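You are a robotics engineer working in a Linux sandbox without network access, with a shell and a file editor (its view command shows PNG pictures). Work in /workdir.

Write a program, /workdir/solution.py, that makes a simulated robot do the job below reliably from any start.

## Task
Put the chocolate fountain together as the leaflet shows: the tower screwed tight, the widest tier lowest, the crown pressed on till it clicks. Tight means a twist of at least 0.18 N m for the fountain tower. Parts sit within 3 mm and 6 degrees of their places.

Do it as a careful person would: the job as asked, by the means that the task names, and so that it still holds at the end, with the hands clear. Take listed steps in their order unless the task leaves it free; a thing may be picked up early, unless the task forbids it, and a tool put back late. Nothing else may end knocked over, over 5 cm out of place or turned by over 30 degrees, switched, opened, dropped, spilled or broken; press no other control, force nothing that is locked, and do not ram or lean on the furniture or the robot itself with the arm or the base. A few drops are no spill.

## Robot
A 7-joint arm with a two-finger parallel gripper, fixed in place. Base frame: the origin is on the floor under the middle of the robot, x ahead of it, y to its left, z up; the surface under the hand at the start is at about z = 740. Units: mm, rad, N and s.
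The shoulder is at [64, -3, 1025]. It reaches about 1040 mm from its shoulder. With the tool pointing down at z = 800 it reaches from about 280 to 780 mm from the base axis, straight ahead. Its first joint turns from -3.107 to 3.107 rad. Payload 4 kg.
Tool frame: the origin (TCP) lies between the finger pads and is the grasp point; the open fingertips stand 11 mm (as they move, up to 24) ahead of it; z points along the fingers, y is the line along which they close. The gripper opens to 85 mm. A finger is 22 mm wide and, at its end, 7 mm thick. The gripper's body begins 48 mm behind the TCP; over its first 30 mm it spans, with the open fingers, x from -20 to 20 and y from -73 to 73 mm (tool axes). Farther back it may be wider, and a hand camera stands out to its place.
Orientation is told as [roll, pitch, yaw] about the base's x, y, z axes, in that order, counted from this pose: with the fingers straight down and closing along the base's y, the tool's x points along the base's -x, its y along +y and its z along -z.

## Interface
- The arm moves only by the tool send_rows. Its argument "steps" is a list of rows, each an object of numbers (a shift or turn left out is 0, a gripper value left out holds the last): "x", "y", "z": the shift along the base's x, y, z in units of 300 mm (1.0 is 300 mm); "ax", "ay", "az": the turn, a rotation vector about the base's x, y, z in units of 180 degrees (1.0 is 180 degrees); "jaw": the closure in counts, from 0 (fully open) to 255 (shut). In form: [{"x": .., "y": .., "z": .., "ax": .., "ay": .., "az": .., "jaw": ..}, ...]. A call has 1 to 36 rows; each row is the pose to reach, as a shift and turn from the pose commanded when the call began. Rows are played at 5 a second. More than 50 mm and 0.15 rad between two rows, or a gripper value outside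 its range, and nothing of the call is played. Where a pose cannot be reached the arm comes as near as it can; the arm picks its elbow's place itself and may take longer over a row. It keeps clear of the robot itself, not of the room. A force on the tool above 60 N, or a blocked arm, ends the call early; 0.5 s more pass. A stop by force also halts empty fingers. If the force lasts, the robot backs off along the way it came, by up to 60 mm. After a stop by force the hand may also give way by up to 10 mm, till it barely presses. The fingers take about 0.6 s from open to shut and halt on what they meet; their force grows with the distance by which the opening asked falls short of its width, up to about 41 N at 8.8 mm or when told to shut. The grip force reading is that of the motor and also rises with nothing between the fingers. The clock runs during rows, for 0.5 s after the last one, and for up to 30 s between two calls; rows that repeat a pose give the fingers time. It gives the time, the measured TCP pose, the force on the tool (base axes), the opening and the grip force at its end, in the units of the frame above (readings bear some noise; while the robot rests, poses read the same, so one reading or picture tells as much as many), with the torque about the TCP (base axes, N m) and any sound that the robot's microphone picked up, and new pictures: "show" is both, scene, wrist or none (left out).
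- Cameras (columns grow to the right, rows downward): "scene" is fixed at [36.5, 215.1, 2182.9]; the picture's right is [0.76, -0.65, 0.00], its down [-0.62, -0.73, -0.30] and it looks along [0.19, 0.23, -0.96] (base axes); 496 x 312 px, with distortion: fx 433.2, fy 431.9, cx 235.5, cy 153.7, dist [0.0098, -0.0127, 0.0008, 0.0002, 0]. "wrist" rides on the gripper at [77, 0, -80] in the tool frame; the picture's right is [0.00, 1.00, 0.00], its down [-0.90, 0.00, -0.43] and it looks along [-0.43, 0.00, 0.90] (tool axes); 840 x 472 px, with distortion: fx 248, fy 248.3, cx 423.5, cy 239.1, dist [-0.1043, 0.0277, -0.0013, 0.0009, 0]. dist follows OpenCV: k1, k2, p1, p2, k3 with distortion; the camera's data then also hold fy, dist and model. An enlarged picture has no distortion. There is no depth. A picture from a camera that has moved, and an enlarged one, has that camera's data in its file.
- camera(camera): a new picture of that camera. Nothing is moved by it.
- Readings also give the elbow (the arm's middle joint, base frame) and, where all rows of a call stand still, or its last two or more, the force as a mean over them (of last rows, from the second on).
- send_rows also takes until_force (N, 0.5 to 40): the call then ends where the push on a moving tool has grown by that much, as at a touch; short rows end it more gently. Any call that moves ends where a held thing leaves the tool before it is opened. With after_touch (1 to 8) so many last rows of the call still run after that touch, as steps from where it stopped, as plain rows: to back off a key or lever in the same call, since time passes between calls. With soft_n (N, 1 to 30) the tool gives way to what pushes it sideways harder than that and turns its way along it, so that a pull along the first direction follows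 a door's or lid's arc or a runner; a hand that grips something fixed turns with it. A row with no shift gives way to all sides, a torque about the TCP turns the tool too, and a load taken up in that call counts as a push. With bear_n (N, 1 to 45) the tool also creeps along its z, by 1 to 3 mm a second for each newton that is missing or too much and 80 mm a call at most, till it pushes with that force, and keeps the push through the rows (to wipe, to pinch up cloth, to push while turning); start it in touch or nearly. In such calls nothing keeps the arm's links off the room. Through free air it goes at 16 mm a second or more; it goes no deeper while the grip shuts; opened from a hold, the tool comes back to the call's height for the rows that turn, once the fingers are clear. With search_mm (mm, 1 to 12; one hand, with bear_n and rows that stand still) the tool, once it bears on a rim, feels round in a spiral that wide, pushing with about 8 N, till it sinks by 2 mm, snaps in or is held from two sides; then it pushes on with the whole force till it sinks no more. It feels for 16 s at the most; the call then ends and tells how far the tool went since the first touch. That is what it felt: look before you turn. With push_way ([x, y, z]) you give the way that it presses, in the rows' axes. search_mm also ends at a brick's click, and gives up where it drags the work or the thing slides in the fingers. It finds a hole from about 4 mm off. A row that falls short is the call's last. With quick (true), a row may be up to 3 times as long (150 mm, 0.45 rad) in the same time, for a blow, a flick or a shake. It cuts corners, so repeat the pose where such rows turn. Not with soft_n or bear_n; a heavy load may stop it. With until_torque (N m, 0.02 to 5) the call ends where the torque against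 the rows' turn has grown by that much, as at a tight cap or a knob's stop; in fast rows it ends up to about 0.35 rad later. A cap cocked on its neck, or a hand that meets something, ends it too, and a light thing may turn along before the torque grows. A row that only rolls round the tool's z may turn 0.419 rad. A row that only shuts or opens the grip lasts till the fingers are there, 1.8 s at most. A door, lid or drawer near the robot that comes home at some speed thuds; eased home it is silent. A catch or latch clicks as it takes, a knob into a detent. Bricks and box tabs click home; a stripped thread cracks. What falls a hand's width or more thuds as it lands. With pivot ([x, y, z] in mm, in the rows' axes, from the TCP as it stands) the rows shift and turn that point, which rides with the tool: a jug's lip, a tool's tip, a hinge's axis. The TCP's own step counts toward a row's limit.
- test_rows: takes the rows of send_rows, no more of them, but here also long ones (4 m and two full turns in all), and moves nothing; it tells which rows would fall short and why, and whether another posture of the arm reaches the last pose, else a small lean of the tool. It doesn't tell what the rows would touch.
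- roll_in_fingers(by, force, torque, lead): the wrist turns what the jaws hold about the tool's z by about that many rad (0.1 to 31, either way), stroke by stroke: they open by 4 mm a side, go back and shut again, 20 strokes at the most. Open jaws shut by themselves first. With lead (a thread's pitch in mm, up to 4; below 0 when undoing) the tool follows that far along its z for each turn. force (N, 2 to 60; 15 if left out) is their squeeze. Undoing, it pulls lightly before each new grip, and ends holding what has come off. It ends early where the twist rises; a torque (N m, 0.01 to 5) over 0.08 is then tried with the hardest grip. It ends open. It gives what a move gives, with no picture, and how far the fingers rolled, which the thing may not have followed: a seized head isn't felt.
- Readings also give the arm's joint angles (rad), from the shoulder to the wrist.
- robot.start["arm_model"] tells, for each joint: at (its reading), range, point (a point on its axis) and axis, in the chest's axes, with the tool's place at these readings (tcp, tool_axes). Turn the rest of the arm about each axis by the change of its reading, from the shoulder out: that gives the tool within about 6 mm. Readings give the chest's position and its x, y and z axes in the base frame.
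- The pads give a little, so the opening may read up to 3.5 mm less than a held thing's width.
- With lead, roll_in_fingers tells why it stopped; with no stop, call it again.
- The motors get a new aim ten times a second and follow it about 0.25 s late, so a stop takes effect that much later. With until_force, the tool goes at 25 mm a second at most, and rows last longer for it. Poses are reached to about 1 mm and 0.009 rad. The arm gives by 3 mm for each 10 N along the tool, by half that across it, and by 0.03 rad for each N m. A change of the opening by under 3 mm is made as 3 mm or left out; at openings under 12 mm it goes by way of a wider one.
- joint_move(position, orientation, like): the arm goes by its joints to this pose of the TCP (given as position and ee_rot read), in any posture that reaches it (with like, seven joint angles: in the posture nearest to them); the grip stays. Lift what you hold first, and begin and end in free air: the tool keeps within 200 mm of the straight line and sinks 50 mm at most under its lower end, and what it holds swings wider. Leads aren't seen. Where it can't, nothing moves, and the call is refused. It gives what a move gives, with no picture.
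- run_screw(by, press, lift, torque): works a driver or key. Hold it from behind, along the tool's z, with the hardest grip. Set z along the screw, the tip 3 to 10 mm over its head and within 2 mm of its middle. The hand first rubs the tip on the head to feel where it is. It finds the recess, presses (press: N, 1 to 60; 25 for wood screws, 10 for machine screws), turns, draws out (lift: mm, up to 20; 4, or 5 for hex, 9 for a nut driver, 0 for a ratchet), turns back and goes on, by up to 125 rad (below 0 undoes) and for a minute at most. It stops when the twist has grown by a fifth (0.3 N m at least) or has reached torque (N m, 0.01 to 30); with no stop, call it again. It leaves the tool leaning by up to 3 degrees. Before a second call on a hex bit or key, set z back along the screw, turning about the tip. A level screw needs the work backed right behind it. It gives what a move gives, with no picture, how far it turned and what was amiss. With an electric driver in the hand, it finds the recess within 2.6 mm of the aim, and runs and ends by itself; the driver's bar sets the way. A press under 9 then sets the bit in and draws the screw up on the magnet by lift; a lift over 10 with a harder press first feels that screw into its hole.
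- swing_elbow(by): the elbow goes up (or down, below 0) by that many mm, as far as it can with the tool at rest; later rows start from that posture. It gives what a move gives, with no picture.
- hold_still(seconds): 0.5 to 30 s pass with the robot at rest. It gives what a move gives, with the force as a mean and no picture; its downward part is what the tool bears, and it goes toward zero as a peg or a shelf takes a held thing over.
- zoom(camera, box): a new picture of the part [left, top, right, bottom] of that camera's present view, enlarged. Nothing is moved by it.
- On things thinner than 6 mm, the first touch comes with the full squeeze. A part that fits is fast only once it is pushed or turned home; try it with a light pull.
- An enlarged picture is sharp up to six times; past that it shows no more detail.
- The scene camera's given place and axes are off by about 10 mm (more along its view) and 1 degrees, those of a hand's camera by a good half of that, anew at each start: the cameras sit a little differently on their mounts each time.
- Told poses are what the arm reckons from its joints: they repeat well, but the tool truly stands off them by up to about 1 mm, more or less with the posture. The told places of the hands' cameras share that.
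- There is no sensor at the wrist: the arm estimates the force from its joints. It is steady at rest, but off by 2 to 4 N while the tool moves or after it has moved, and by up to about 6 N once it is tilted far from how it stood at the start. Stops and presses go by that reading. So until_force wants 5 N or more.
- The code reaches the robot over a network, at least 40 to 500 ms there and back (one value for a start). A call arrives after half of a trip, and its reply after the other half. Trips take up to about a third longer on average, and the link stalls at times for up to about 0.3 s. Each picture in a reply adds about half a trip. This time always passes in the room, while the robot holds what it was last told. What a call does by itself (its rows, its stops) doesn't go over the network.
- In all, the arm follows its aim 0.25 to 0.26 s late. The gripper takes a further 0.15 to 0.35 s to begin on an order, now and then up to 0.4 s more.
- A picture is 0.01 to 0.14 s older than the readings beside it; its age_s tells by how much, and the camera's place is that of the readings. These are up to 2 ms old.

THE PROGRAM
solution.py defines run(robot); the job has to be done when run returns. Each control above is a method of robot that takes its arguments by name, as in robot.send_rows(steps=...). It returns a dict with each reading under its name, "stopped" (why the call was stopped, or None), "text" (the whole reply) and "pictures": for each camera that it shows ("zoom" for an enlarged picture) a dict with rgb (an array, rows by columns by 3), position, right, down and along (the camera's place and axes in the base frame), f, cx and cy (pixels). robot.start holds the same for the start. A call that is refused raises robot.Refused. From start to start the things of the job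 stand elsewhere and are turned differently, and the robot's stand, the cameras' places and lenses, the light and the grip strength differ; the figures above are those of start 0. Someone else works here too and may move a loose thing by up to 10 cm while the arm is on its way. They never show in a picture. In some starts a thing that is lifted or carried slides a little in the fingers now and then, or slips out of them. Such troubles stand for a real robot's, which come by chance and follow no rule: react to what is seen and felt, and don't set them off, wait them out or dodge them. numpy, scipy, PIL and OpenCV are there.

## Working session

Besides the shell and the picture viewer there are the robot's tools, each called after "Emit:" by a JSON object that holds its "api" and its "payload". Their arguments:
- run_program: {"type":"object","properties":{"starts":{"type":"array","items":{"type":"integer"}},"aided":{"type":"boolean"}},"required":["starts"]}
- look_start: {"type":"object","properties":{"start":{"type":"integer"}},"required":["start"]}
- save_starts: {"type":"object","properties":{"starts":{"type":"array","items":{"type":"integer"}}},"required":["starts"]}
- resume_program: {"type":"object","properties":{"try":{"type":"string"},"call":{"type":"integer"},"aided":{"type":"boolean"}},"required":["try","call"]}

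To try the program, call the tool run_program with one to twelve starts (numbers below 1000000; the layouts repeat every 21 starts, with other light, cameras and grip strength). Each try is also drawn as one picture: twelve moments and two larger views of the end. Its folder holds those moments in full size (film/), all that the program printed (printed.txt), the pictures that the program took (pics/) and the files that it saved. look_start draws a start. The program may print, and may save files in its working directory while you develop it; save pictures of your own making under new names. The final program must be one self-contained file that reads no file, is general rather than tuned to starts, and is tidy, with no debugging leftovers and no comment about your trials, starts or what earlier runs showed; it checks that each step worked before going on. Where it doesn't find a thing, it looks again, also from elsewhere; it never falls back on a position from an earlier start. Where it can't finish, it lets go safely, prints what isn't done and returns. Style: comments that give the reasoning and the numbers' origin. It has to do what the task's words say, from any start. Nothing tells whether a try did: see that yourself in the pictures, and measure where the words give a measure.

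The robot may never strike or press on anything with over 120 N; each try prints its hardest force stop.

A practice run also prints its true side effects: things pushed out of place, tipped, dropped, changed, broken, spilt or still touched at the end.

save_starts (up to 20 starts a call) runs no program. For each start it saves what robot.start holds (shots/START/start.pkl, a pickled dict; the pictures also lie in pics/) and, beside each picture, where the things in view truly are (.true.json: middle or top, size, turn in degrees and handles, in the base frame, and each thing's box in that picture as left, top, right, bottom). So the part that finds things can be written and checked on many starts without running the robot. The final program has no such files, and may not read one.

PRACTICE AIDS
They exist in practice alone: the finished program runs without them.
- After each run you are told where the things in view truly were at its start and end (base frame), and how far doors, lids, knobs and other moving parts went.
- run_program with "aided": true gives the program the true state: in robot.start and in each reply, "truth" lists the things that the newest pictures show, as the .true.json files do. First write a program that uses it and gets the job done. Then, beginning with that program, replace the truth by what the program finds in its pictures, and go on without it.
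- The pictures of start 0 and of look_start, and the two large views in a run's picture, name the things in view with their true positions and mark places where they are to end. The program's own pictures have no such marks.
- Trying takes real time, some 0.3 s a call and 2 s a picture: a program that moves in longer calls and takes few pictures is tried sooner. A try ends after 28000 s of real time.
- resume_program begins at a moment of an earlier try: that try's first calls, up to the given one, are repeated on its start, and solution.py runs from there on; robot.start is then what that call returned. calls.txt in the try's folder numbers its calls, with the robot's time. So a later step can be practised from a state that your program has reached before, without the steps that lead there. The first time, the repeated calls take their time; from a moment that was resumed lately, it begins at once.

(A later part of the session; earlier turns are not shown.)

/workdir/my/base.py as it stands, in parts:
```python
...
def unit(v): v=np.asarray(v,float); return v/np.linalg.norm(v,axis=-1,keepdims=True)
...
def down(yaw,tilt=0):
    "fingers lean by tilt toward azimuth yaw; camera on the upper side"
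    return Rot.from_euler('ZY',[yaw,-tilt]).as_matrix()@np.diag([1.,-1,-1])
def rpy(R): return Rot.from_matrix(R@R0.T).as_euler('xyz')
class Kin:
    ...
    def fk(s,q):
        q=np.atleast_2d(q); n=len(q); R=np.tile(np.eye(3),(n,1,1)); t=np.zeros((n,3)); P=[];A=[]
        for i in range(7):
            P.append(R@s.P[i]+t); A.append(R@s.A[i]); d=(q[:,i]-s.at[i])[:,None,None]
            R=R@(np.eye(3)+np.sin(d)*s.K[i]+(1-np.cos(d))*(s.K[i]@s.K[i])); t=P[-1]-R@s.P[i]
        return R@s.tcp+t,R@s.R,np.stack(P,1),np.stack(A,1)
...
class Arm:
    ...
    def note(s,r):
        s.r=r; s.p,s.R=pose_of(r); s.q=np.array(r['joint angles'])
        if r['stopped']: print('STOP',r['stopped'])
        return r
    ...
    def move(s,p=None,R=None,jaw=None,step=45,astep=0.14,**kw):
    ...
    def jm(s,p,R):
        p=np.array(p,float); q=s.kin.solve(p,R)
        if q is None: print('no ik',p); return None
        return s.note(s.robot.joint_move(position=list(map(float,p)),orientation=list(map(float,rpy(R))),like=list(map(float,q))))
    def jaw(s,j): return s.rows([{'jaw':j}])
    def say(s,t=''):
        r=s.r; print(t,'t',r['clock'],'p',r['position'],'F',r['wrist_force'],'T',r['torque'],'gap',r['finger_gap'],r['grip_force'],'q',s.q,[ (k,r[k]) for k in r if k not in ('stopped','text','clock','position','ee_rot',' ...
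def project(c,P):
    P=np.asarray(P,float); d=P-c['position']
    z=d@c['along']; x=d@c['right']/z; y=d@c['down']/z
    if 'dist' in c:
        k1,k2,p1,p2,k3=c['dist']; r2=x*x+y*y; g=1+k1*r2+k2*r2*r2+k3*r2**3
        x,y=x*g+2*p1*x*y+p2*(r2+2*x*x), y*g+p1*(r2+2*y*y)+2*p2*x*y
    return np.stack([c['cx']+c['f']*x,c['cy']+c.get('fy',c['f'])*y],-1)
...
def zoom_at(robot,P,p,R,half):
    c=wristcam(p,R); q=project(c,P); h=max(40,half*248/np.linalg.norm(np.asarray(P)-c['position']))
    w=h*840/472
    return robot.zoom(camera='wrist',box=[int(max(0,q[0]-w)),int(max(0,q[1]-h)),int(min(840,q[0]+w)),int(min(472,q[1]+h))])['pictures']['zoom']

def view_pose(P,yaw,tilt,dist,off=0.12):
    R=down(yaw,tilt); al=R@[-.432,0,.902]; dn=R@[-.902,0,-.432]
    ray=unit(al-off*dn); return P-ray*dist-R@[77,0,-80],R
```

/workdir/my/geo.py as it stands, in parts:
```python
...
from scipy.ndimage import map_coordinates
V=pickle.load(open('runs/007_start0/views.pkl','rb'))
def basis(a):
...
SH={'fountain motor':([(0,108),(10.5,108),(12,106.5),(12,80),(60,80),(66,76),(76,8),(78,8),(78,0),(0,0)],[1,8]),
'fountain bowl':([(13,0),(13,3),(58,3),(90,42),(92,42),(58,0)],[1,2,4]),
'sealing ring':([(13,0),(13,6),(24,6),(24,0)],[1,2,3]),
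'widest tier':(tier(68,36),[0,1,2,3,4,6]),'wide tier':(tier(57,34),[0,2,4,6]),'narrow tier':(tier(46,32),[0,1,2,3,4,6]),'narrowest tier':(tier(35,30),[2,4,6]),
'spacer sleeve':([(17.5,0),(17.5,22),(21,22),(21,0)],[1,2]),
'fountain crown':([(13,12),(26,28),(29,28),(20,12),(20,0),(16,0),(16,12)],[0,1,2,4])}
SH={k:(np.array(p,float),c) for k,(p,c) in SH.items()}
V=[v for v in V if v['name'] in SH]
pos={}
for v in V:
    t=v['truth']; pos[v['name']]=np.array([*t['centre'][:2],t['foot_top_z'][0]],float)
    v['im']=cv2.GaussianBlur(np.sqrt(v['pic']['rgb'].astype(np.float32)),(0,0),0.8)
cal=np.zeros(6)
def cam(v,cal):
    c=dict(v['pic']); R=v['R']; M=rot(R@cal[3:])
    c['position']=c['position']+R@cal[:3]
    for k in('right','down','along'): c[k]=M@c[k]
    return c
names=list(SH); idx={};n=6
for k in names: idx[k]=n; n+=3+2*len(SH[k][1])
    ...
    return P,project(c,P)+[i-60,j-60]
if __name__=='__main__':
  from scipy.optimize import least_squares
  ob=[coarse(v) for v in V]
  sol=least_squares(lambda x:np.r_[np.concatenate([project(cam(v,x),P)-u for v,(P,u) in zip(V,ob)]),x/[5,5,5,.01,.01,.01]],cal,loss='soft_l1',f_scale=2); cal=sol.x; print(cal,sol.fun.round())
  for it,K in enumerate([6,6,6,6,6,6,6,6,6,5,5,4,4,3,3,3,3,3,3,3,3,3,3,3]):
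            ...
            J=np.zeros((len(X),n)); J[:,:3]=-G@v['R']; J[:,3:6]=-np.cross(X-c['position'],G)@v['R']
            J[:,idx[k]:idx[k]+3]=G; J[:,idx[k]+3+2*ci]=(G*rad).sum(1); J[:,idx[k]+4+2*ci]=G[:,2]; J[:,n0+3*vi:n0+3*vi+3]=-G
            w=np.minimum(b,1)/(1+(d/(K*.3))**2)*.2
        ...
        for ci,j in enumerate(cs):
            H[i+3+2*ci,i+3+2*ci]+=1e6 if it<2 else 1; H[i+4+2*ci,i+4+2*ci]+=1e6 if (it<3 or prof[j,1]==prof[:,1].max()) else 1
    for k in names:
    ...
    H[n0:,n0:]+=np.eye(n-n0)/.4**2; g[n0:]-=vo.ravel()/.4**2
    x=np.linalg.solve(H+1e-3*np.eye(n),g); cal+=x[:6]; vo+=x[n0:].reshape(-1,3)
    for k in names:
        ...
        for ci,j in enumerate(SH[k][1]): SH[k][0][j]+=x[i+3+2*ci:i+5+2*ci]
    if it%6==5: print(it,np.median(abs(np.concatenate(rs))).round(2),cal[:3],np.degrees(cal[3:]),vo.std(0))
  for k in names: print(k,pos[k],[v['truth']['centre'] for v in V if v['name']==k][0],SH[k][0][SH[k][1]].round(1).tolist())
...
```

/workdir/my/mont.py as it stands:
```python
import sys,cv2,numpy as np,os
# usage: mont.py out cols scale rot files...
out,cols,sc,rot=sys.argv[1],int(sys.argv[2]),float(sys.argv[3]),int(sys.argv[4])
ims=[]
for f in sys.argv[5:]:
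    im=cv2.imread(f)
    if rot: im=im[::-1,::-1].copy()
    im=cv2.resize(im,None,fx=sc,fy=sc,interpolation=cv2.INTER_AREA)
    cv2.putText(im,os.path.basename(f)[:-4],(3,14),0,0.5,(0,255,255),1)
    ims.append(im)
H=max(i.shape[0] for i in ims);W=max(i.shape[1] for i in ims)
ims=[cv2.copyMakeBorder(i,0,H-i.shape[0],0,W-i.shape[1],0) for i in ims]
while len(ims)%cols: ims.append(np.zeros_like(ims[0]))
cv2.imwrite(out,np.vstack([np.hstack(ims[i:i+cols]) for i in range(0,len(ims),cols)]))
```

View /workdir/my/m.png

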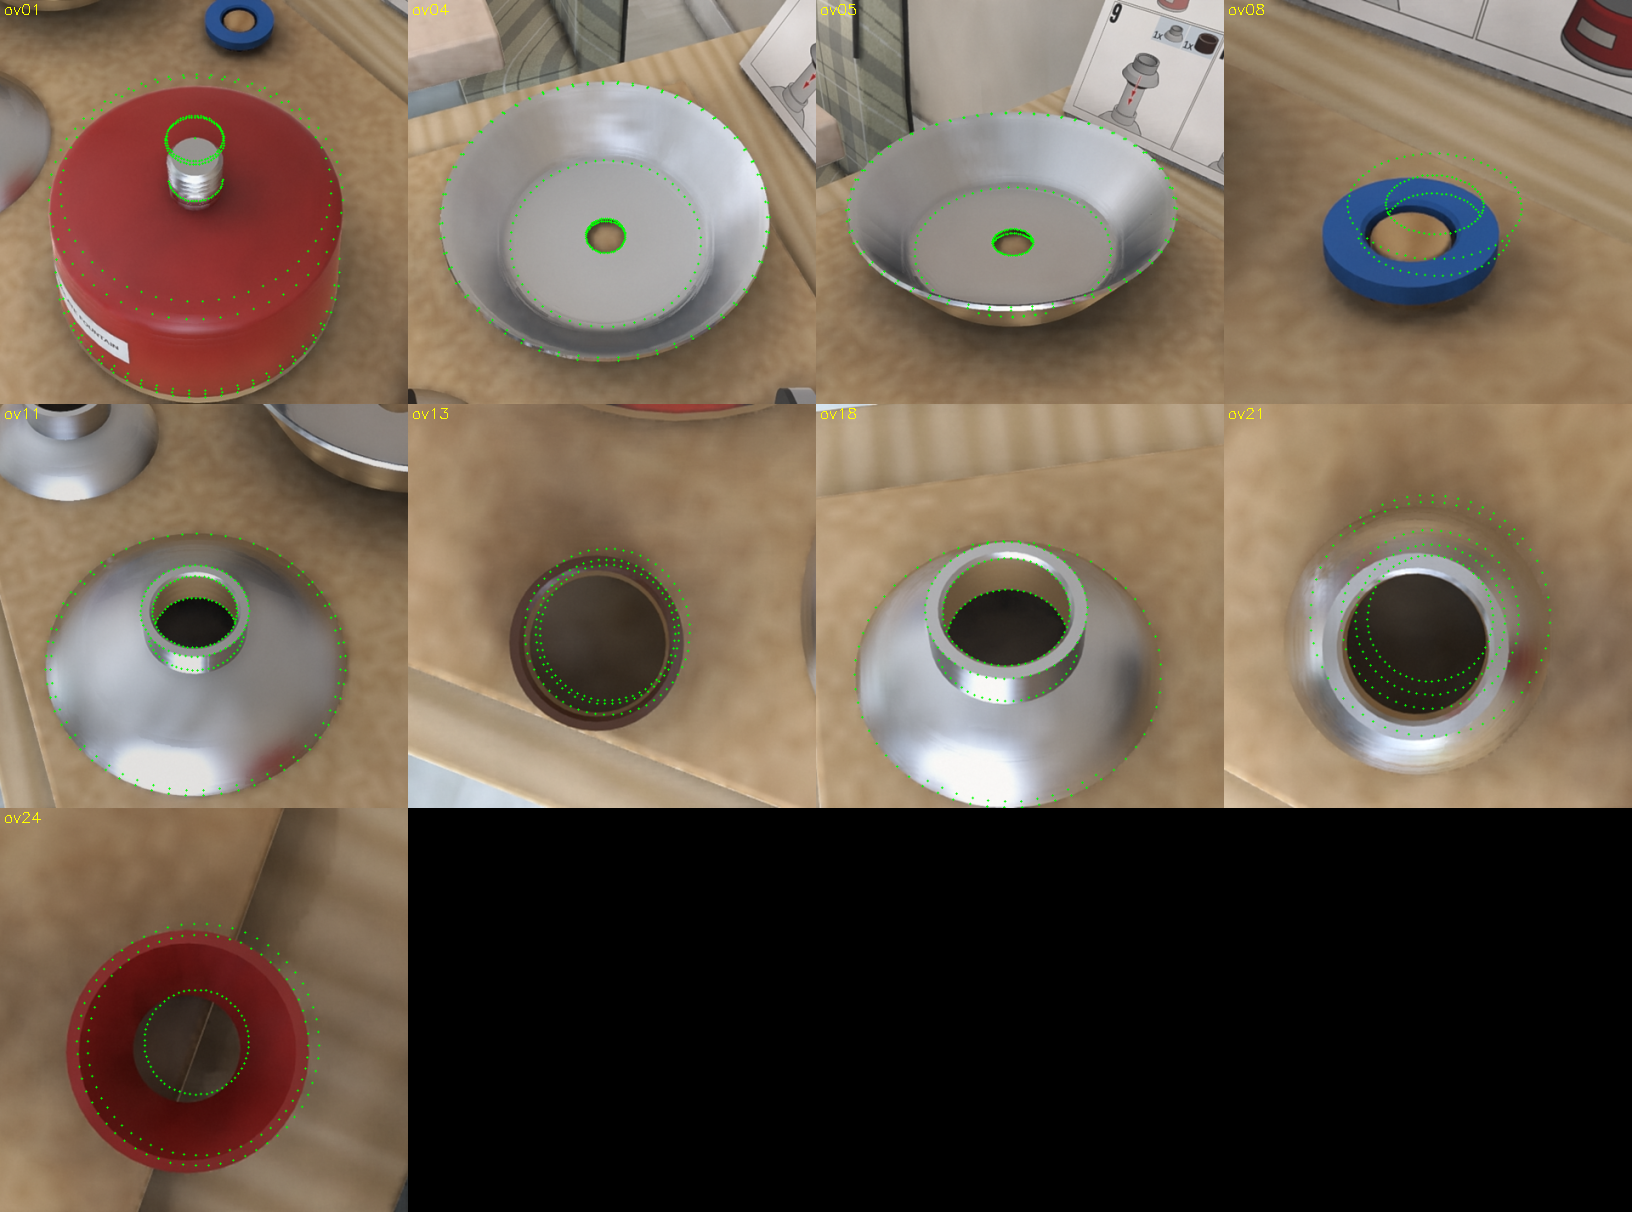

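```bash
cd /workdir; python3 - <<'E'
s=open('my/geo.py').read()
s=s.replace("V=[v for v in V if v['name'] in SH]","""V=[v for v in V if v['name'] in SH]
TR={v['name']:v['truth'] for v in V}
for n_,k_,t_,z_ in pickle.load(open('runs/005_start0/views.pkl','rb')):
    Rr=np.c_[z_['down'],z_['right'],z_['along']]@np.array([[-.902,0,-.432],[0,1,0],[-.432,0,.902]])
    for nm,t in TR.items():
        P=np.array(t['centre']); 
        if (P-z_['position'])@z_['along']<50: continue
        u=project(z_,P); r=t['size'][0]/2*z_['f']/((P-z_['position'])@z_['along'])
        if r<u[0]<840-r and r*.8<u[1]<472-r*.8 and nm!='spacer sleeve': V.append(dict(name=nm,truth=t,pic=z_,R=Rr))
print(len(V))""")
s=s.replace("cal=np.zeros(6)","cal=np.array([7,4,-6,0,0,0,0.])")
s=s.replace("M=rot(R@cal[3:])","M=rot(R@cal[3:6]); c['f']=c['f']*(1+cal[6])")
s=s.replace("idx={};n=6","idx={};n=7").replace("x/[5,5,5,.01,.01,.01]","x/[5,5,5,.01,.01,.01,.01]").replace("print(cal,sol.fun.round())","print(cal)")
s=s.replace("            J[:,idx[k]:idx[k]+3]=G;","            J[:,6]=((uv-[c['cx'],c['cy']])*nr).sum(1)\n            J[:,idx[k]:idx[k]+3]=G;").replace("cal+=x[:6]","cal+=x[:7]")
s=s.replace("1e6 if it<2 else 1","1e6 if (it<2 or (prof[j,0]==prof[:,0].max() and ('tier' not in k or 'widest' in k) and 'motor' not in k)) else 1").replace("np.degrees(cal[3:])","np.degrees(cal[3:6]),cal[6]")
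open('my/geo.py','w').write(s)
E
python3 my/geo.py; python3 my/mont.py my/m.png 4 0.85 0 my/ov{01,04,05,08,11,13,18,23}.png
```

```text
41
[ 5.12  3.25  0.34 -0.01  0.    0.   -0.03]
5 0.24 [ 7.91  4.38 -4.74] [-0.11  0.26  0.08] -0.0052946401308567445 [0.29 0.24 0.26]
11 0.19 [ 8.1   4.45 -5.19] [-0.11  0.27  0.08] -0.0032428373547892875 [0.27 0.22 0.22]
17 0.16 [ 8.11  4.46 -5.27] [-0.11  0.27  0.09] -0.002732829684582479 [0.26 0.22 0.17]
23 0.16 [ 8.1   4.45 -5.31] [-0.11  0.28  0.1 ] -0.0025892828254620815 [0.26 0.22 0.17]
fountain motor [261.23 524.78 752.08] [261.0, 524.0, 806.0] [[12.1, 105.3], [76.9, 2.7]]
fountain bowl [114.21 788.79 751.99] [114.0, 788.0, 773.0] [[12.4, 3.7], [59.8, 7.3], [92.0, 40.9]]
sealing ring [263.41 719.07 759.92] [263.0, 719.0, 763.0] [[12.5, 4.9], [24.0, 6.0], [23.8, -0.2]]
widest tier [ 86.31 596.18 751.38] [85.0, 596.0, 770.0] [[17.4, 35.0], [17.4, 35.0], [22.2, 36.2], [22.1, 21.7], [68.0, 0.6], [17.7, 18.5]]
wide tier [329.64 344.89 752.  ] [329.0, 344.0, 769.0] [[17.4, 32.5], [22.2, 33.8], [56.9, 0.3], [17.5, 16.9]]
narrow tier [-33.41 688.87 751.86] [-34.0, 688.0, 768.0] [[17.5, 30.7], [18.7, 32.0], [22.2, 31.9], [22.2, 17.4], [46.0, -0.0], [17.6, 14.6]]
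narrowest tier [411.81 242.87 752.  ] [411.0, 243.0, 767.0] [[22.2, 29.6], [35.0, -0.3], [17.6, 12.8]]
spacer sleeve [226.23 381.   752.03] [226.0, 380.0, 763.0] [[17.4, 22.0], [21.0, 21.2]]
fountain crown [496.39 197.55 751.81] [496.0, 197.0, 766.0] [[13.5, 12.2], [25.9, 28.0], [29.0, 27.9], [21.4, -0.3]]
```

View /workdir/my/m.png

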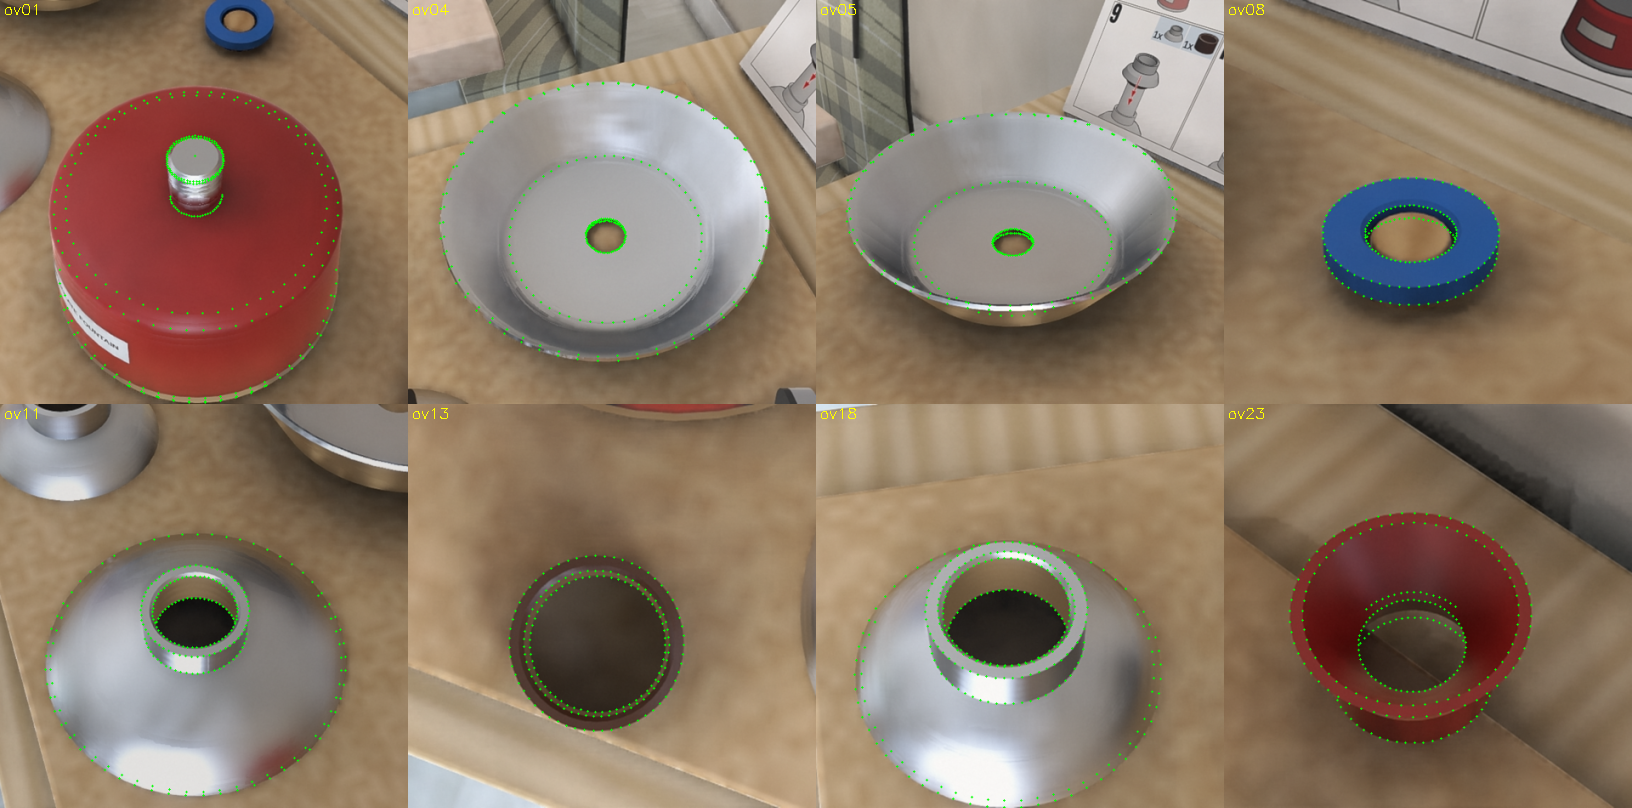

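```bash
cd /workdir; cat > my/rect.py <<'E'
import sys; sys.path.insert(0,'my')
from base import *
cal=np.array([8.1,4.45,-5.3,*np.radians([-.11,.28,.1]),-.0026])
def fix(z):
    R=np.c_[z['down'],z['right'],z['along']]@np.array([[-.902,0,-.432],[0,1,0],[-.432,0,.902]])
    c=dict(z); M=rot(R@cal[3:6]); c['f']*=1+cal[6]; c['position']=c['position']+R@cal[:3]
    for k in('right','down','along'): c[k]=M@c[k]
    return c
def rect(z,c0,a,rr,z0,z1,s=4):
    c=fix(z); a=unit(a); e=unit(np.cross(a,c['position']-c0))
    h,r=np.meshgrid(np.arange(z0,z1,1/s),np.arange(-rr,rr,1/s))
    uv=project(c,c0+h[...,None]*a+r[...,None]*e).astype(np.float32)
    im=cv2.remap(z['rgb'],uv[...,0],uv[...,1],cv2.INTER_CUBIC)
    for t in range(int(np.ceil(z0/10))*10,int(z1),10):
        x=int((t-z0)*s); cv2.line(im,(x,0),(x,8),(0,255,0),1); cv2.putText(im,str(t),(x-10,20),0,.35,(0,255,0),1)
        for r in range(-int(rr/5)*5,int(rr),5): cv2.circle(im,(x,int((r+rr)*s)),1 if r%10==0 else 0,(0,255,0) if r else (255,0,0),-1)
    return im
if __name__=='__main__':
    A=pickle.load(open('runs/005_start0/views.pkl','rb')); V=pickle.load(open('runs/007_start0/views.pkl','rb'))
    g=lambda n,k:[v[3] for v in A if v[0]==n and v[1]==k][0]
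    T=[v for v in V if v['name']=='fountain tower']
    ims=[]
    ims.append(rect(g('spiral auger',1),np.array([523.2,455.8,752]),UP,25,-10,220,6))
    for v in (T[0],T[2]):
        c=fix(v['pic']); 
        ang=np.radians(-122); a=np.array([np.cos(ang),np.sin(ang),-.035]); ims.append(rect(v['pic'],np.array([424,516,772.]),a,35,-115,115,6))
    cv2.imwrite('my/m.png',np.vstack(ims)[...,::-1])
E
python3 my/rect.py
```

```text
(no output)
```

View /workdir/my/m.png

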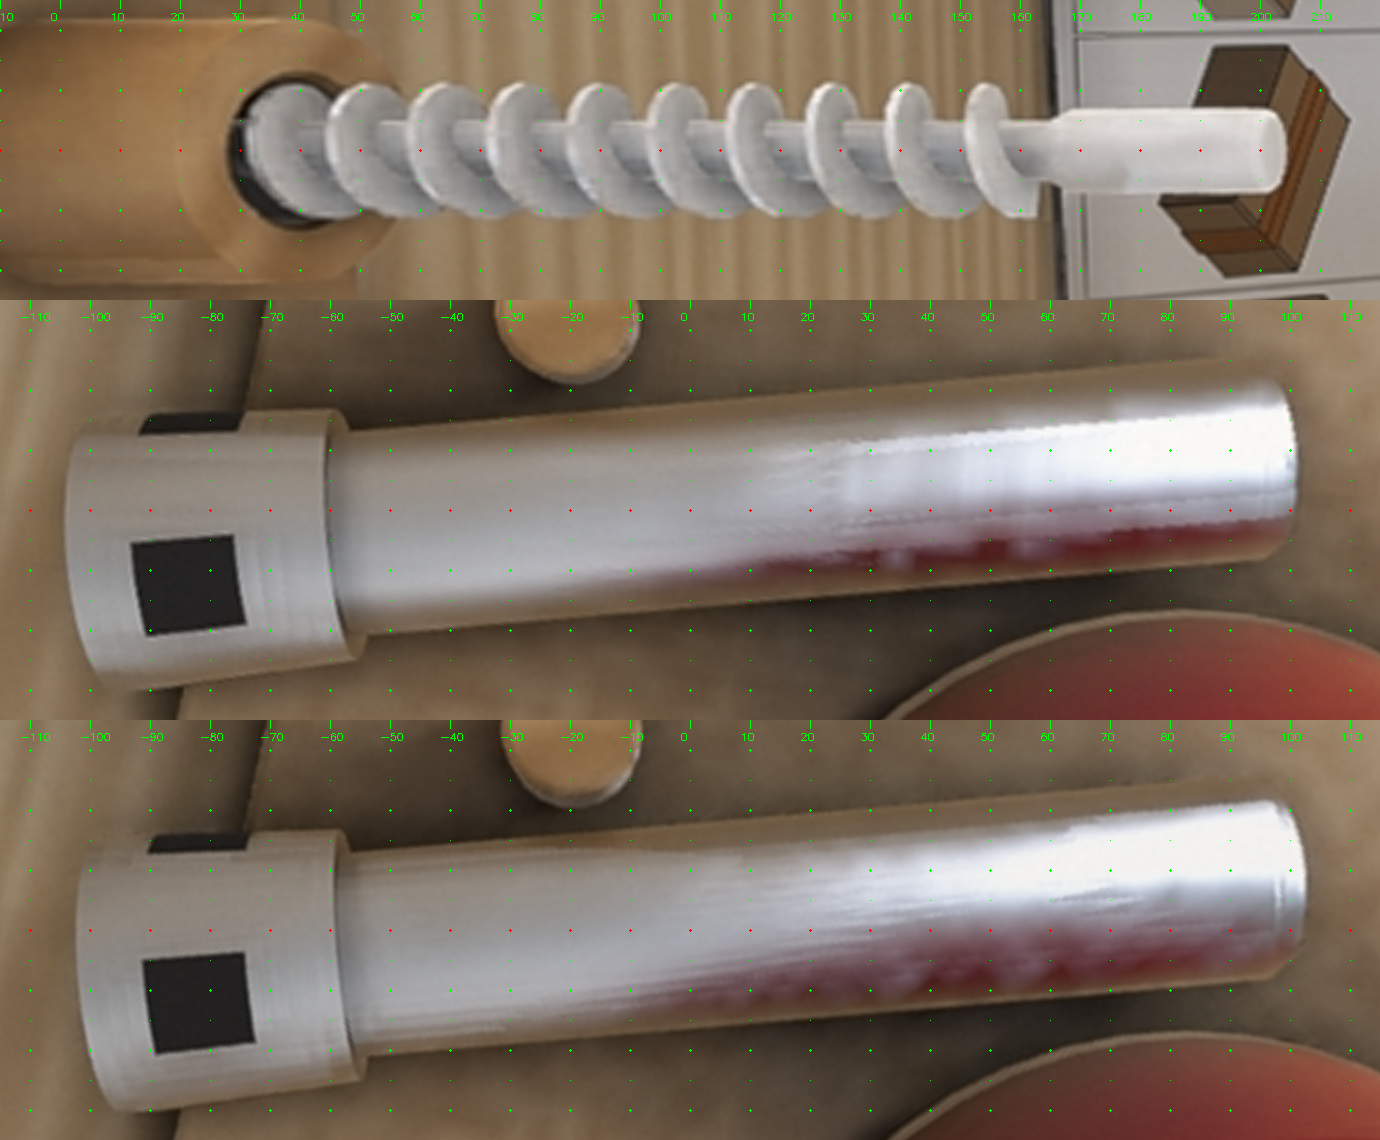

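```bash
cd /workdir; cat > solution.py <<'E'
import sys; sys.path.insert(0,'/workdir/my')
from base import *
def run(robot):
    a=Arm(robot); out=[]
    sc=robot.start['pictures']['scene']
    def shot(n):
        P=a.p-a.R[:,2]*110; q=project(sc,P); h=70; w=h*496/312
        z=robot.zoom(camera='scene',box=[int(q[0]-w),int(q[1]-h),int(q[0]+w),int(q[1]+h)])['pictures']['zoom']
        out.append((n,a.p,a.R,z,a.r['finger_gap']))
    p=np.array([330,640,1150.]); d=unit(sc['position']-p+[50,100,0]); z=unit(np.cross(d,[1,-.35,0])); 
    if z[1]<0: z=-z
    R=np.c_[np.cross(d,z),d,z]
    if a.jm(p,R) is None: a.jm(p,np.c_[-np.cross(d,z),-d,z])
    shot('side')
    R=np.c_[d,np.cross(z,d),z]; a.jm(p,R); shot('top')
    for j in (50,100,150,200,255):
        a.jaw(j); a.say(j)
        if j in(100,255): shot('top%d'%j)
    a.jaw(0)
    for P,n,az,dist in (([261,524,800],'motor',1.2,260),([114,788,775],'bowl',1.6,330)):
        p,R=view_pose(np.array(P,float),az,1.45,dist,0.0); a.move(p+[0,0,200],R) if n=='bowl' else a.jm(p+[0,0,200],R); 
        if n=='motor': 
            R=down(az,1.45); p=np.array([185,330,810.])
        else: p=np.array([115,560,830.])
        a.move(p+[0,0,150],R); a.move(p,R); out.append((n,a.p,a.R,zoom_at(robot,P,a.p,a.R,80),0)); a.move(p+[0,0,200])
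    pickle.dump(out,open('views.pkl','wb'))
E
```

```text
(no output)
```

Emit:
{"api": "run_program", "payload": {"starts": [0]}}

```text
start 0: the program crashed; ended at 0 s after 1 calls; force stops 0; side effects: none; picture: runs/008_start0/film.png
truly, at the start (base frame, mm): fountain motor middle [261.0, 524.0, 806.0], turned -45.0 degrees; fountain bowl middle [114.0, 788.0, 773.0], turned -45.0 degrees; sealing ring middle [263.0, 719.0, 763.0], turned -45.0 degrees; spiral auger middle [523.0, 456.0, 853.0], turned -45.0 degrees; widest tier middle [85.0, 596.0, 770.0], turned -45.0 degrees; spacer sleeve middle [226.0, 380.0, 763.0], turned 138.0 degrees; wide tier middle [329.0, 344.0, 769.0], turned -45.0 degrees; spacer sleeve middle [611.0, 320.0, 763.0], turned -144.0 degrees; narrow tier middle [-34.0, 688.0, 768.0], turned -45.0 degrees; spacer sleeve middle [543.0, 357.0, 763.0], turned -42.0 degrees; narrowest tier middle [411.0, 243.0, 767.0], turned -45.0 degrees; fountain tower middle [429.0, 513.0, 772.0], turned -118.0 degrees; fountain crown middle [496.0, 197.0, 766.0], turned -34.0 degrees; fountain board middle [275.0, 538.0, 766.0], turned -45.0 degrees
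truly, at the end (base frame, mm): fountain motor middle [261.0, 524.0, 806.0], turned -45.0 degrees; fountain bowl middle [114.0, 788.0, 773.0], turned -45.0 degrees; sealing ring middle [263.0, 719.0, 763.0], turned -45.0 degrees; spiral auger middle [523.0, 456.0, 853.0], turned -45.0 degrees; widest tier middle [85.0, 596.0, 770.0], turned -45.0 degrees; spacer sleeve middle [226.0, 380.0, 763.0], turned 138.0 degrees; wide tier middle [329.0, 344.0, 769.0], turned -45.0 degrees; spacer sleeve middle [611.0, 320.0, 763.0], turned -144.0 degrees; narrow tier middle [-34.0, 688.0, 768.0], turned -45.0 degrees; spacer sleeve middle [543.0, 357.0, 763.0], turned -42.0 degrees; narrowest tier middle [411.0, 243.0, 767.0], turned -45.0 degrees; fountain tower middle [429.0, 513.0, 772.0], turned -118.0 degrees; fountain crown middle [496.0, 197.0, 766.0], turned -34.0 degrees; fountain board middle [275.0, 538.0, 766.0], turned -45.0 degrees
Traceback (most recent call last):
  File "solution.py", line 13, in run
    if a.jm(p,R) is None: a.jm(p,np.c_[-np.cross(d,z),-d,z])
       ~~~~^^^^^
  File "/workdir/my/base.py", line 63, in jm
    return s.note(s.robot.joint_move(position=list(map(float,p)),orientation=list(map(float,rpy(R))),like=list(map(float,q))))
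                  ~~~~~~~~~~~~~~~~~~^^^^^^^^^^^^^^^^^^^^^^^^^^^^^^^^^^^^^^^^^^^^^^^^^^^^^^^^^^^^^^^^^^^^^^^^^^^^^^^^^^^^^^^^^
Refused: it found no way there; nothing moved
```

```bash
cd /workdir; python3 - <<'E'
s=open('my/base.py').read()
s=s.replace("""        return s.note(s.robot.joint_move(position=list(map(float,p)),orientation=list(map(float,rpy(R))),like=list(map(float,q))))""","""        n=int(np.ceil(np.abs(q-s.q).max()/0.9)); Q=np.linspace(s.q,q,n+1)[1:]; T,M,_,_=s.kin.fk(Q)
        for qi,t,m in zip(Q,T,M):
            r=s.note(s.robot.joint_move(position=list(map(float,t)),orientation=list(map(float,rpy(m))),like=list(map(float,qi))))
        return r""")
open('my/base.py','w').write(s)
E
```

```text
(no output)
```

Emit:
{"api": "run_program", "payload": {"starts": [0], "aided": true}}

```text
start 0: the program crashed; ended at 9 s after 4 calls; force stops 0; side effects: none; picture: runs/009_start0/film.png
truly, at the start (base frame, mm): fountain motor middle [261.0, 524.0, 806.0], turned -45.0 degrees; fountain bowl middle [114.0, 788.0, 773.0], turned -45.0 degrees; sealing ring middle [263.0, 719.0, 763.0], turned -45.0 degrees; spiral auger middle [523.0, 456.0, 853.0], turned -45.0 degrees; widest tier middle [85.0, 596.0, 770.0], turned -45.0 degrees; spacer sleeve middle [226.0, 380.0, 763.0], turned 138.0 degrees; wide tier middle [329.0, 344.0, 769.0], turned -45.0 degrees; spacer sleeve middle [611.0, 320.0, 763.0], turned -144.0 degrees; narrow tier middle [-34.0, 688.0, 768.0], turned -45.0 degrees; spacer sleeve middle [543.0, 357.0, 763.0], turned -42.0 degrees; narrowest tier middle [411.0, 243.0, 767.0], turned -45.0 degrees; fountain tower middle [429.0, 513.0, 772.0], turned -118.0 degrees; fountain crown middle [496.0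, 197.0, 766.0], turned -34.0 degrees; fountain board middle [275.0, 538.0, 766.0], turned -45.0 degrees
truly, at the end (base frame, mm): fountain motor middle [261.0, 524.0, 806.0], turned -45.0 degrees; fountain bowl middle [114.0, 788.0, 773.0], turned -45.0 degrees; sealing ring middle [263.0, 719.0, 763.0], turned -45.0 degrees; spiral auger middle [523.0, 456.0, 853.0], turned -45.0 degrees; widest tier middle [85.0, 596.0, 770.0], turned -45.0 degrees; spacer sleeve middle [226.0, 380.0, 763.0], turned 138.0 degrees; wide tier middle [329.0, 344.0, 769.0], turned -45.0 degrees; spacer sleeve middle [611.0, 320.0, 763.0], turned -144.0 degrees; narrow tier middle [-34.0, 688.0, 768.0], turned -45.0 degrees; spacer sleeve middle [543.0, 357.0, 763.0], turned -42.0 degrees; narrowest tier middle [411.0, 243.0, 767.0], turned -45.0 degrees; fountain tower middle [429.0, 513.0, 772.0], turned -118.0 degrees; fountain crown middle [496.0, 197.0, 766.0], turned -34.0 degrees; fountain leaflet middle [361.0, 913.0, 873.0], turned -41.0 degrees; fountain board middle [275.0, 538.0, 766.0], turned -45.0 degrees
Traceback (most recent call last):
  File "solution.py", line 13, in run
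    if a.jm(p,R) is None: a.jm(p,np.c_[-np.cross(d,z),-d,z])
       ~~~~^^^^^
  File "/workdir/my/base.py", line 65, in jm
    r=s.note(s.robot.joint_move(position=list(map(float,t)),orientation=list(map(float,rpy(m))),like=list(map(float,qi))))
             ~~~~~~~~~~~~~~~~~~^^^^^^^^^^^^^^^^^^^^^^^^^^^^^^^^^^^^^^^^^^^^^^^^^^^^^^^^^^^^^^^^^^^^^^^^^^^^^^^^^^^^^^^^^^
Refused: it found no way there; nothing moved
```

```bash
cd /workdir; python3 - <<'E'
s=open('my/base.py').read()
s=s.replace("""            r=s.note(s.robot.joint_move(position=list(map(float,t)),orientation=list(map(float,rpy(m))),like=list(map(float,qi))))
""","""            try: r=s.note(s.robot.joint_move(position=list(map(float,t)),orientation=list(map(float,rpy(m))),like=list(map(float,qi))))
            except s.robot.Refused as e:
                print('refused',e,s.q,qi,s.p,t); r=s.move(t,m); print(r['text'][:100],s.q)
""")
open('my/base.py','w').write(s)
s=open('solution.py').read()
s=s.replace("d=unit(sc['position']-p+[50,100,0]); z=unit(np.cross(d,[1,-.35,0]))","d=unit(sc['position']-p+[50,100,0]); z=unit(np.cross(d,[1,-.9,0]))").replace("[330,640,1150.]","[330,680,1080.]")
open('solution.py','w').write(s)
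E
```

```text
(no output)
```

Emit:
{"api": "run_program", "payload": {"starts": [0], "aided": true}}

```text
start 0: the program ran to its end; ended at 37 s after 26 calls; force stops 0; side effects: none; picture: runs/010_start0/film.png
truly, at the start (base frame, mm): fountain motor middle [261.0, 524.0, 806.0], turned -45.0 degrees; fountain bowl middle [114.0, 788.0, 773.0], turned -45.0 degrees; sealing ring middle [263.0, 719.0, 763.0], turned -45.0 degrees; spiral auger middle [523.0, 456.0, 853.0], turned -45.0 degrees; widest tier middle [85.0, 596.0, 770.0], turned -45.0 degrees; spacer sleeve middle [226.0, 380.0, 763.0], turned 138.0 degrees; wide tier middle [329.0, 344.0, 769.0], turned -45.0 degrees; spacer sleeve middle [611.0, 320.0, 763.0], turned -144.0 degrees; narrow tier middle [-34.0, 688.0, 768.0], turned -45.0 degrees; spacer sleeve middle [543.0, 357.0, 763.0], turned -42.0 degrees; narrowest tier middle [411.0, 243.0, 767.0], turned -45.0 degrees; fountain tower middle [429.0, 513.0, 772.0], turned -118.0 degrees; fountain crown middle [496.0, 197.0, 766.0], turned -34.0 degrees; fountain board middle [275.0, 538.0, 766.0], turned -45.0 degrees
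truly, at the end (base frame, mm): fountain motor middle [261.0, 524.0, 806.0], turned -45.0 degrees; fountain bowl middle [114.0, 788.0, 773.0], turned -45.0 degrees; sealing ring middle [263.0, 719.0, 763.0], turned -45.0 degrees; spiral auger middle [523.0, 456.0, 853.0], turned -45.0 degrees; widest tier middle [85.0, 596.0, 770.0], turned -45.0 degrees; spacer sleeve middle [226.0, 380.0, 763.0], turned 138.0 degrees; wide tier middle [329.0, 344.0, 769.0], turned -45.0 degrees; spacer sleeve middle [611.0, 320.0, 763.0], turned -144.0 degrees; narrow tier middle [-34.0, 688.0, 768.0], turned -45.0 degrees; spacer sleeve middle [543.0, 357.0, 763.0], turned -42.0 degrees; narrowest tier middle [411.0, 243.0, 767.0], turned -45.0 degrees; fountain tower middle [429.0, 513.0, 772.0], turned -118.0 degrees; fountain board middle [275.0, 538.0, 766.0], turned -45.0 degrees
refused it found no way there; nothing moved [ 1.31  0.81  0.02  1.71 -0.39 -0.87  1.81] [ 1.4   0.99  0.    1.76 -0.52 -1.61  1.73] [ 359.   727.9 1023.9] [ 330.  680. 1080.]
clock: 10.5
position: [330.1, 679.9, 1080.3]
ee_rot: [1.946, 0.045, -0.714]
wrist_force: [2.6, 2.4,  [ 1.48  0.99  0.12  1.76 -0.57 -1.56  1.66]
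50 t 18.4 p [330.1, 679.8, 1080.0] F [1.1, 3.5, -0.9] T [-0.15, -0.52, -0.13] gap 68.0 0.0 q [ 1.4   0.99 -0.01  1.76 -0.52 -1.61  0.16] [('mean force', [1.17, 3.31, -0.96])]
100 t 19.7 p [330.1, 679.8, 1080.0] F [1.2, 3.2, -1.0] T [-0.15, -0.55, -0.13] gap 52.1 0.1 q [ 1.4   0.99 -0.01  1.76 -0.52 -1.61  0.16] [('mean force', [1.16, 3.3, -1.0])]
150 t 21.3 p [330.1, 679.8, 1080.0] F [1.1, 3.3, -1.2] T [-0.12, -0.56, -0.13] gap 35.1 0.1 q [ 1.4   0.99 -0.01  1.76 -0.52 -1.61  0.16] [('mean force', [1.17, 3.29, -0.97])]
200 t 22.5 p [330.1, 679.8, 1080.0] F [1.0, 3.2, -1.0] T [-0.15, -0.54, -0.15] gap 18.1 0.1 q [ 1.4   0.99 -0.01  1.76 -0.52 -1.61  0.16] [('mean force', [1.18, 3.27, -0.98])]
255 t 23.8 p [330.1, 679.8, 1080.1] F [1.2, 3.1, -1.0] T [-0.14, -0.54, -0.12] gap 0.0 31.3 q [ 1.4   0.99 -0.01  1.76 -0.52 -1.61  0.16] [('mean force', [1.15, 3.26, -1.0])]
no ik [ 206.97  385.02 1053.67]
```

```bash
cd /workdir; cat > my/hand.py <<'E'
import sys; sys.path.insert(0,'my')
from rect import *
O=pickle.load(open('runs/010_start0/views.pkl','rb'))
ims=[]
for n,p,R,z,g in O:
    if n in('motor','bowl'): continue
    e=R[:,0] if n=='side' else R[:,1]; s=2
    h,r=np.meshgrid(np.arange(-350,60,1/s),np.arange(-125,125,1/s))
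    uv=project(z,p+h[...,None]*R[:,2]+r[...,None]*e).astype(np.float32)
    im=cv2.remap(z['rgb'],uv[...,0],uv[...,1],cv2.INTER_CUBIC)
    for t in range(-340,60,20):
        x=int((t+350)*s); cv2.putText(im,str(t),(x-14,12),0,.3,(0,255,0),1)
        for r in range(-120,125,20): cv2.circle(im,(x,int((r+125)*s)),1,(0,255,0) if r else (255,0,0),-1)
    ims.append(im)
cv2.imwrite('my/m.png',np.vstack([np.hstack(ims[:2]),np.hstack(ims[2:])])[...,::-1])
P={'motor':[261.2,524.8,752],'bowl':[114.2,788.8,752]}
cv2.imwrite('my/m2.png',np.hstack([rect(z,np.array(P[n]),UP,100,-20,125,4.5) for n,p,R,z,g in O if n in P])[...,::-1])
E
python3 my/hand.py
```

```text
(no output)
```

View /workdir/my/m.png

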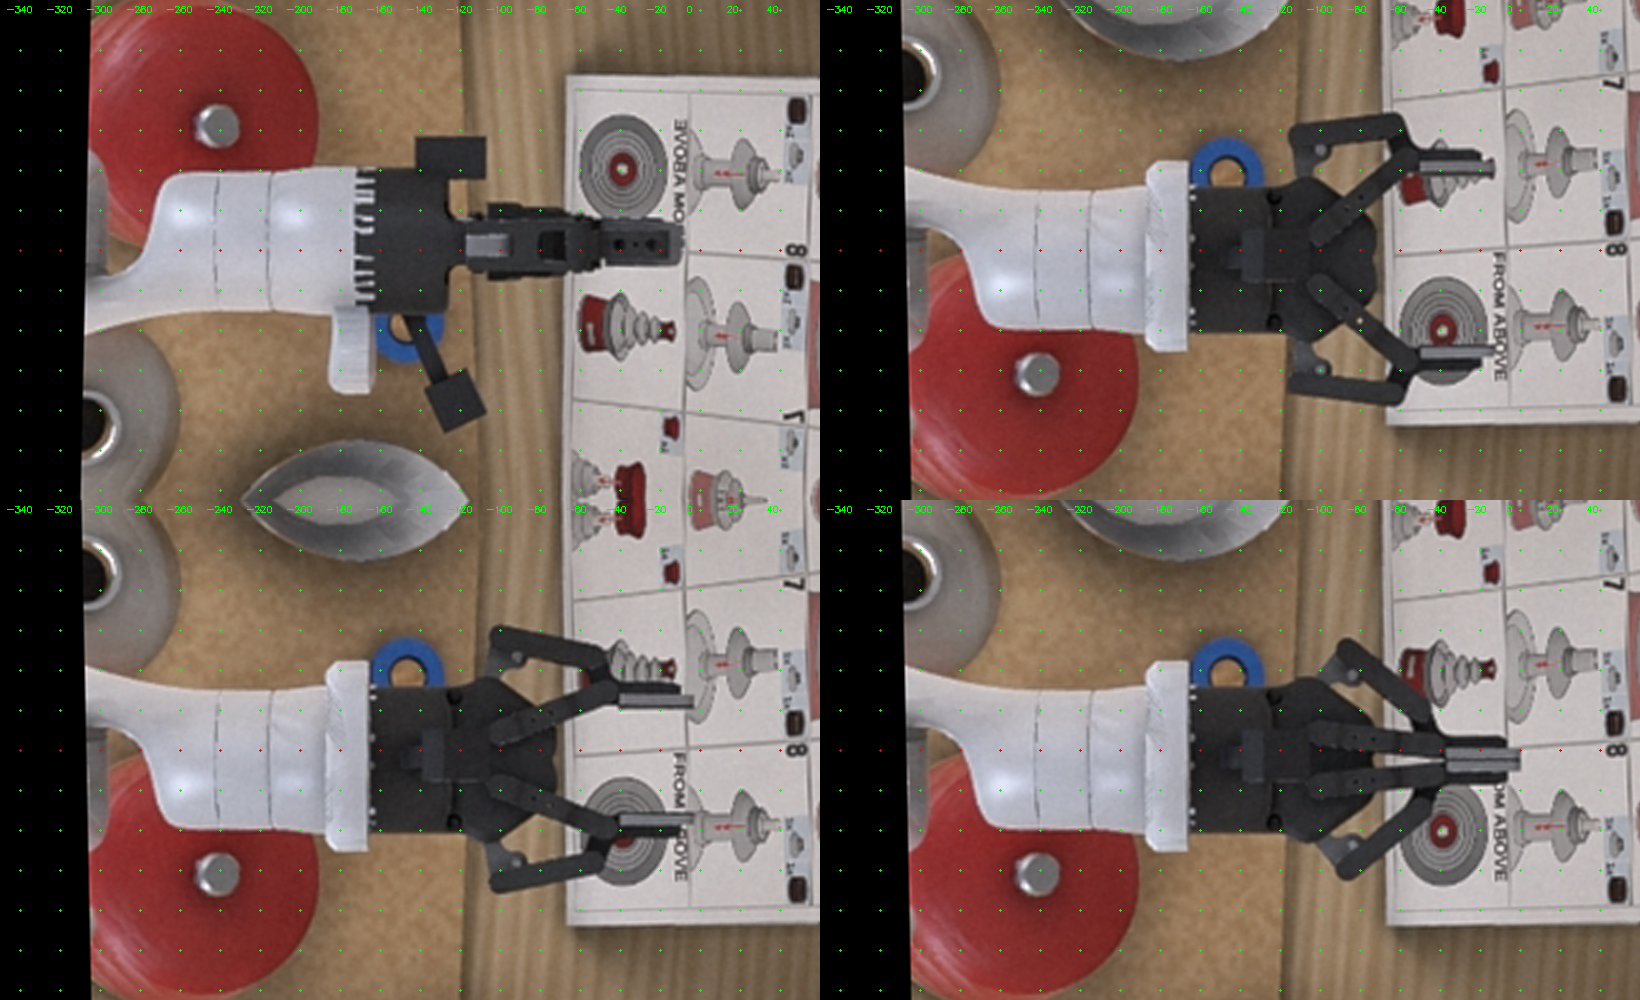

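View /workdir/my/m2.png

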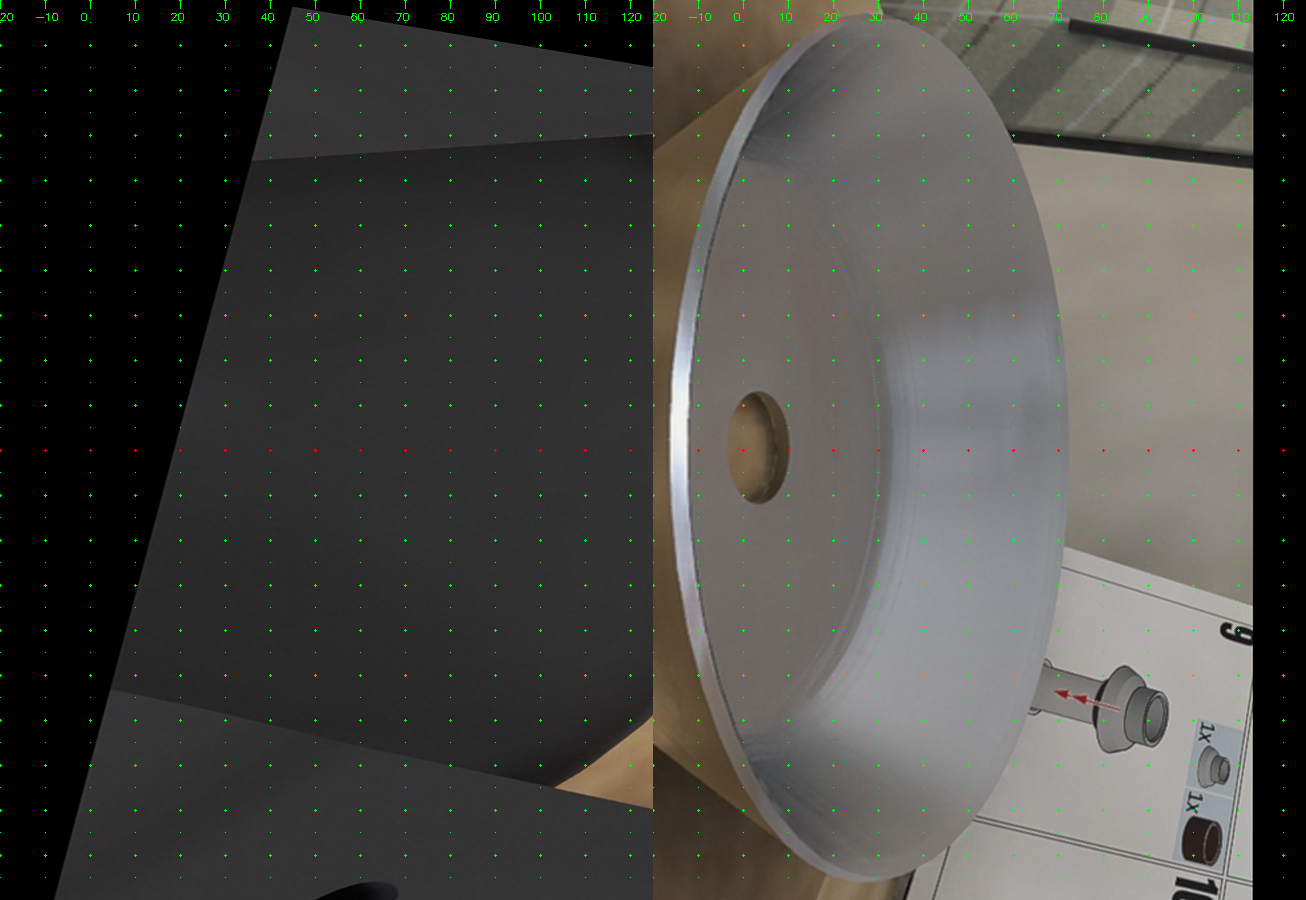

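```bash
cd /workdir; cat >> my/base.py <<'E'
def jaw_for(gap): return int(np.clip(round((85-gap)/.335),0,255))
def shot(a,box=None):
    if box is None: return a.robot.camera(camera='wrist')['pictures']['wrist']
    return a.robot.zoom(camera='wrist',box=box)['pictures']['zoom']
def scene_shot(a,P,h=40):
    q=project(a.robot.start['pictures']['scene'] if 'scene' in a.robot.start['pictures'] else a.robot.camera(camera='scene')['pictures']['scene'],P); w=h*496/312
    return a.robot.zoom(camera='scene',box=[int(q[0]-w),int(q[1]-h),int(q[0]+w),int(q[1]+h)])
def truth(r,n): 
    for t in r['truth']:
        if n in t['name']: print('   ',t['name'],t['centre'],t['yaw'],t['tilt'],t['foot_top_z'])
def dirv(az): return np.array([np.cos(az),np.sin(az),0])
E
cat > solution.py <<'E'
import sys; sys.path.insert(0,'/workdir/my')
from base import *
M=np.array([261.2,524.8,752])
def run(robot):
    a=Arm(robot); out=[]
    B=np.array([114.2,788.8,752]); e=dirv(np.radians(-65)); w=unit(30*e+38*UP); rim=B+91*e+41*UP
    z=-w; x=np.cross(UP,e); R=np.c_[x,np.cross(z,x),z]
    g=rim+1*w
    a.jm(g+w*60+UP*120,R); a.move(g+w*60,jaw=jaw_for(26)); a.move(g,step=15); a.say('at')
    out.append((a.p,a.R,shot(a)))
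    a.jaw(255); a.say('shut')
    a.move(a.p+UP*30,step=10); a.say('lift')
    a.move(a.p+UP*100); a.say('lift'); out.append((a.p,a.R,shot(a))); truth(robot.camera(camera='scene'),'bowl')
    off=g-B
    a.move(M+off+UP*135,R); a.say('over'); out.append((a.p,a.R,shot(a))); truth(robot.camera(camera='scene'),'bowl')
    a.move(M+off+UP*112,R); out.append((a.p,a.R,shot(a,[420,30,840,266])))
    a.move(M+off+UP*70,step=8,until_force=6); a.say('down');  out.append((a.p,a.R,shot(a))); truth(robot.camera(camera='scene'),'bowl')
    pickle.dump(out,open('views.pkl','wb'))
E
```

```text
(no output)
```

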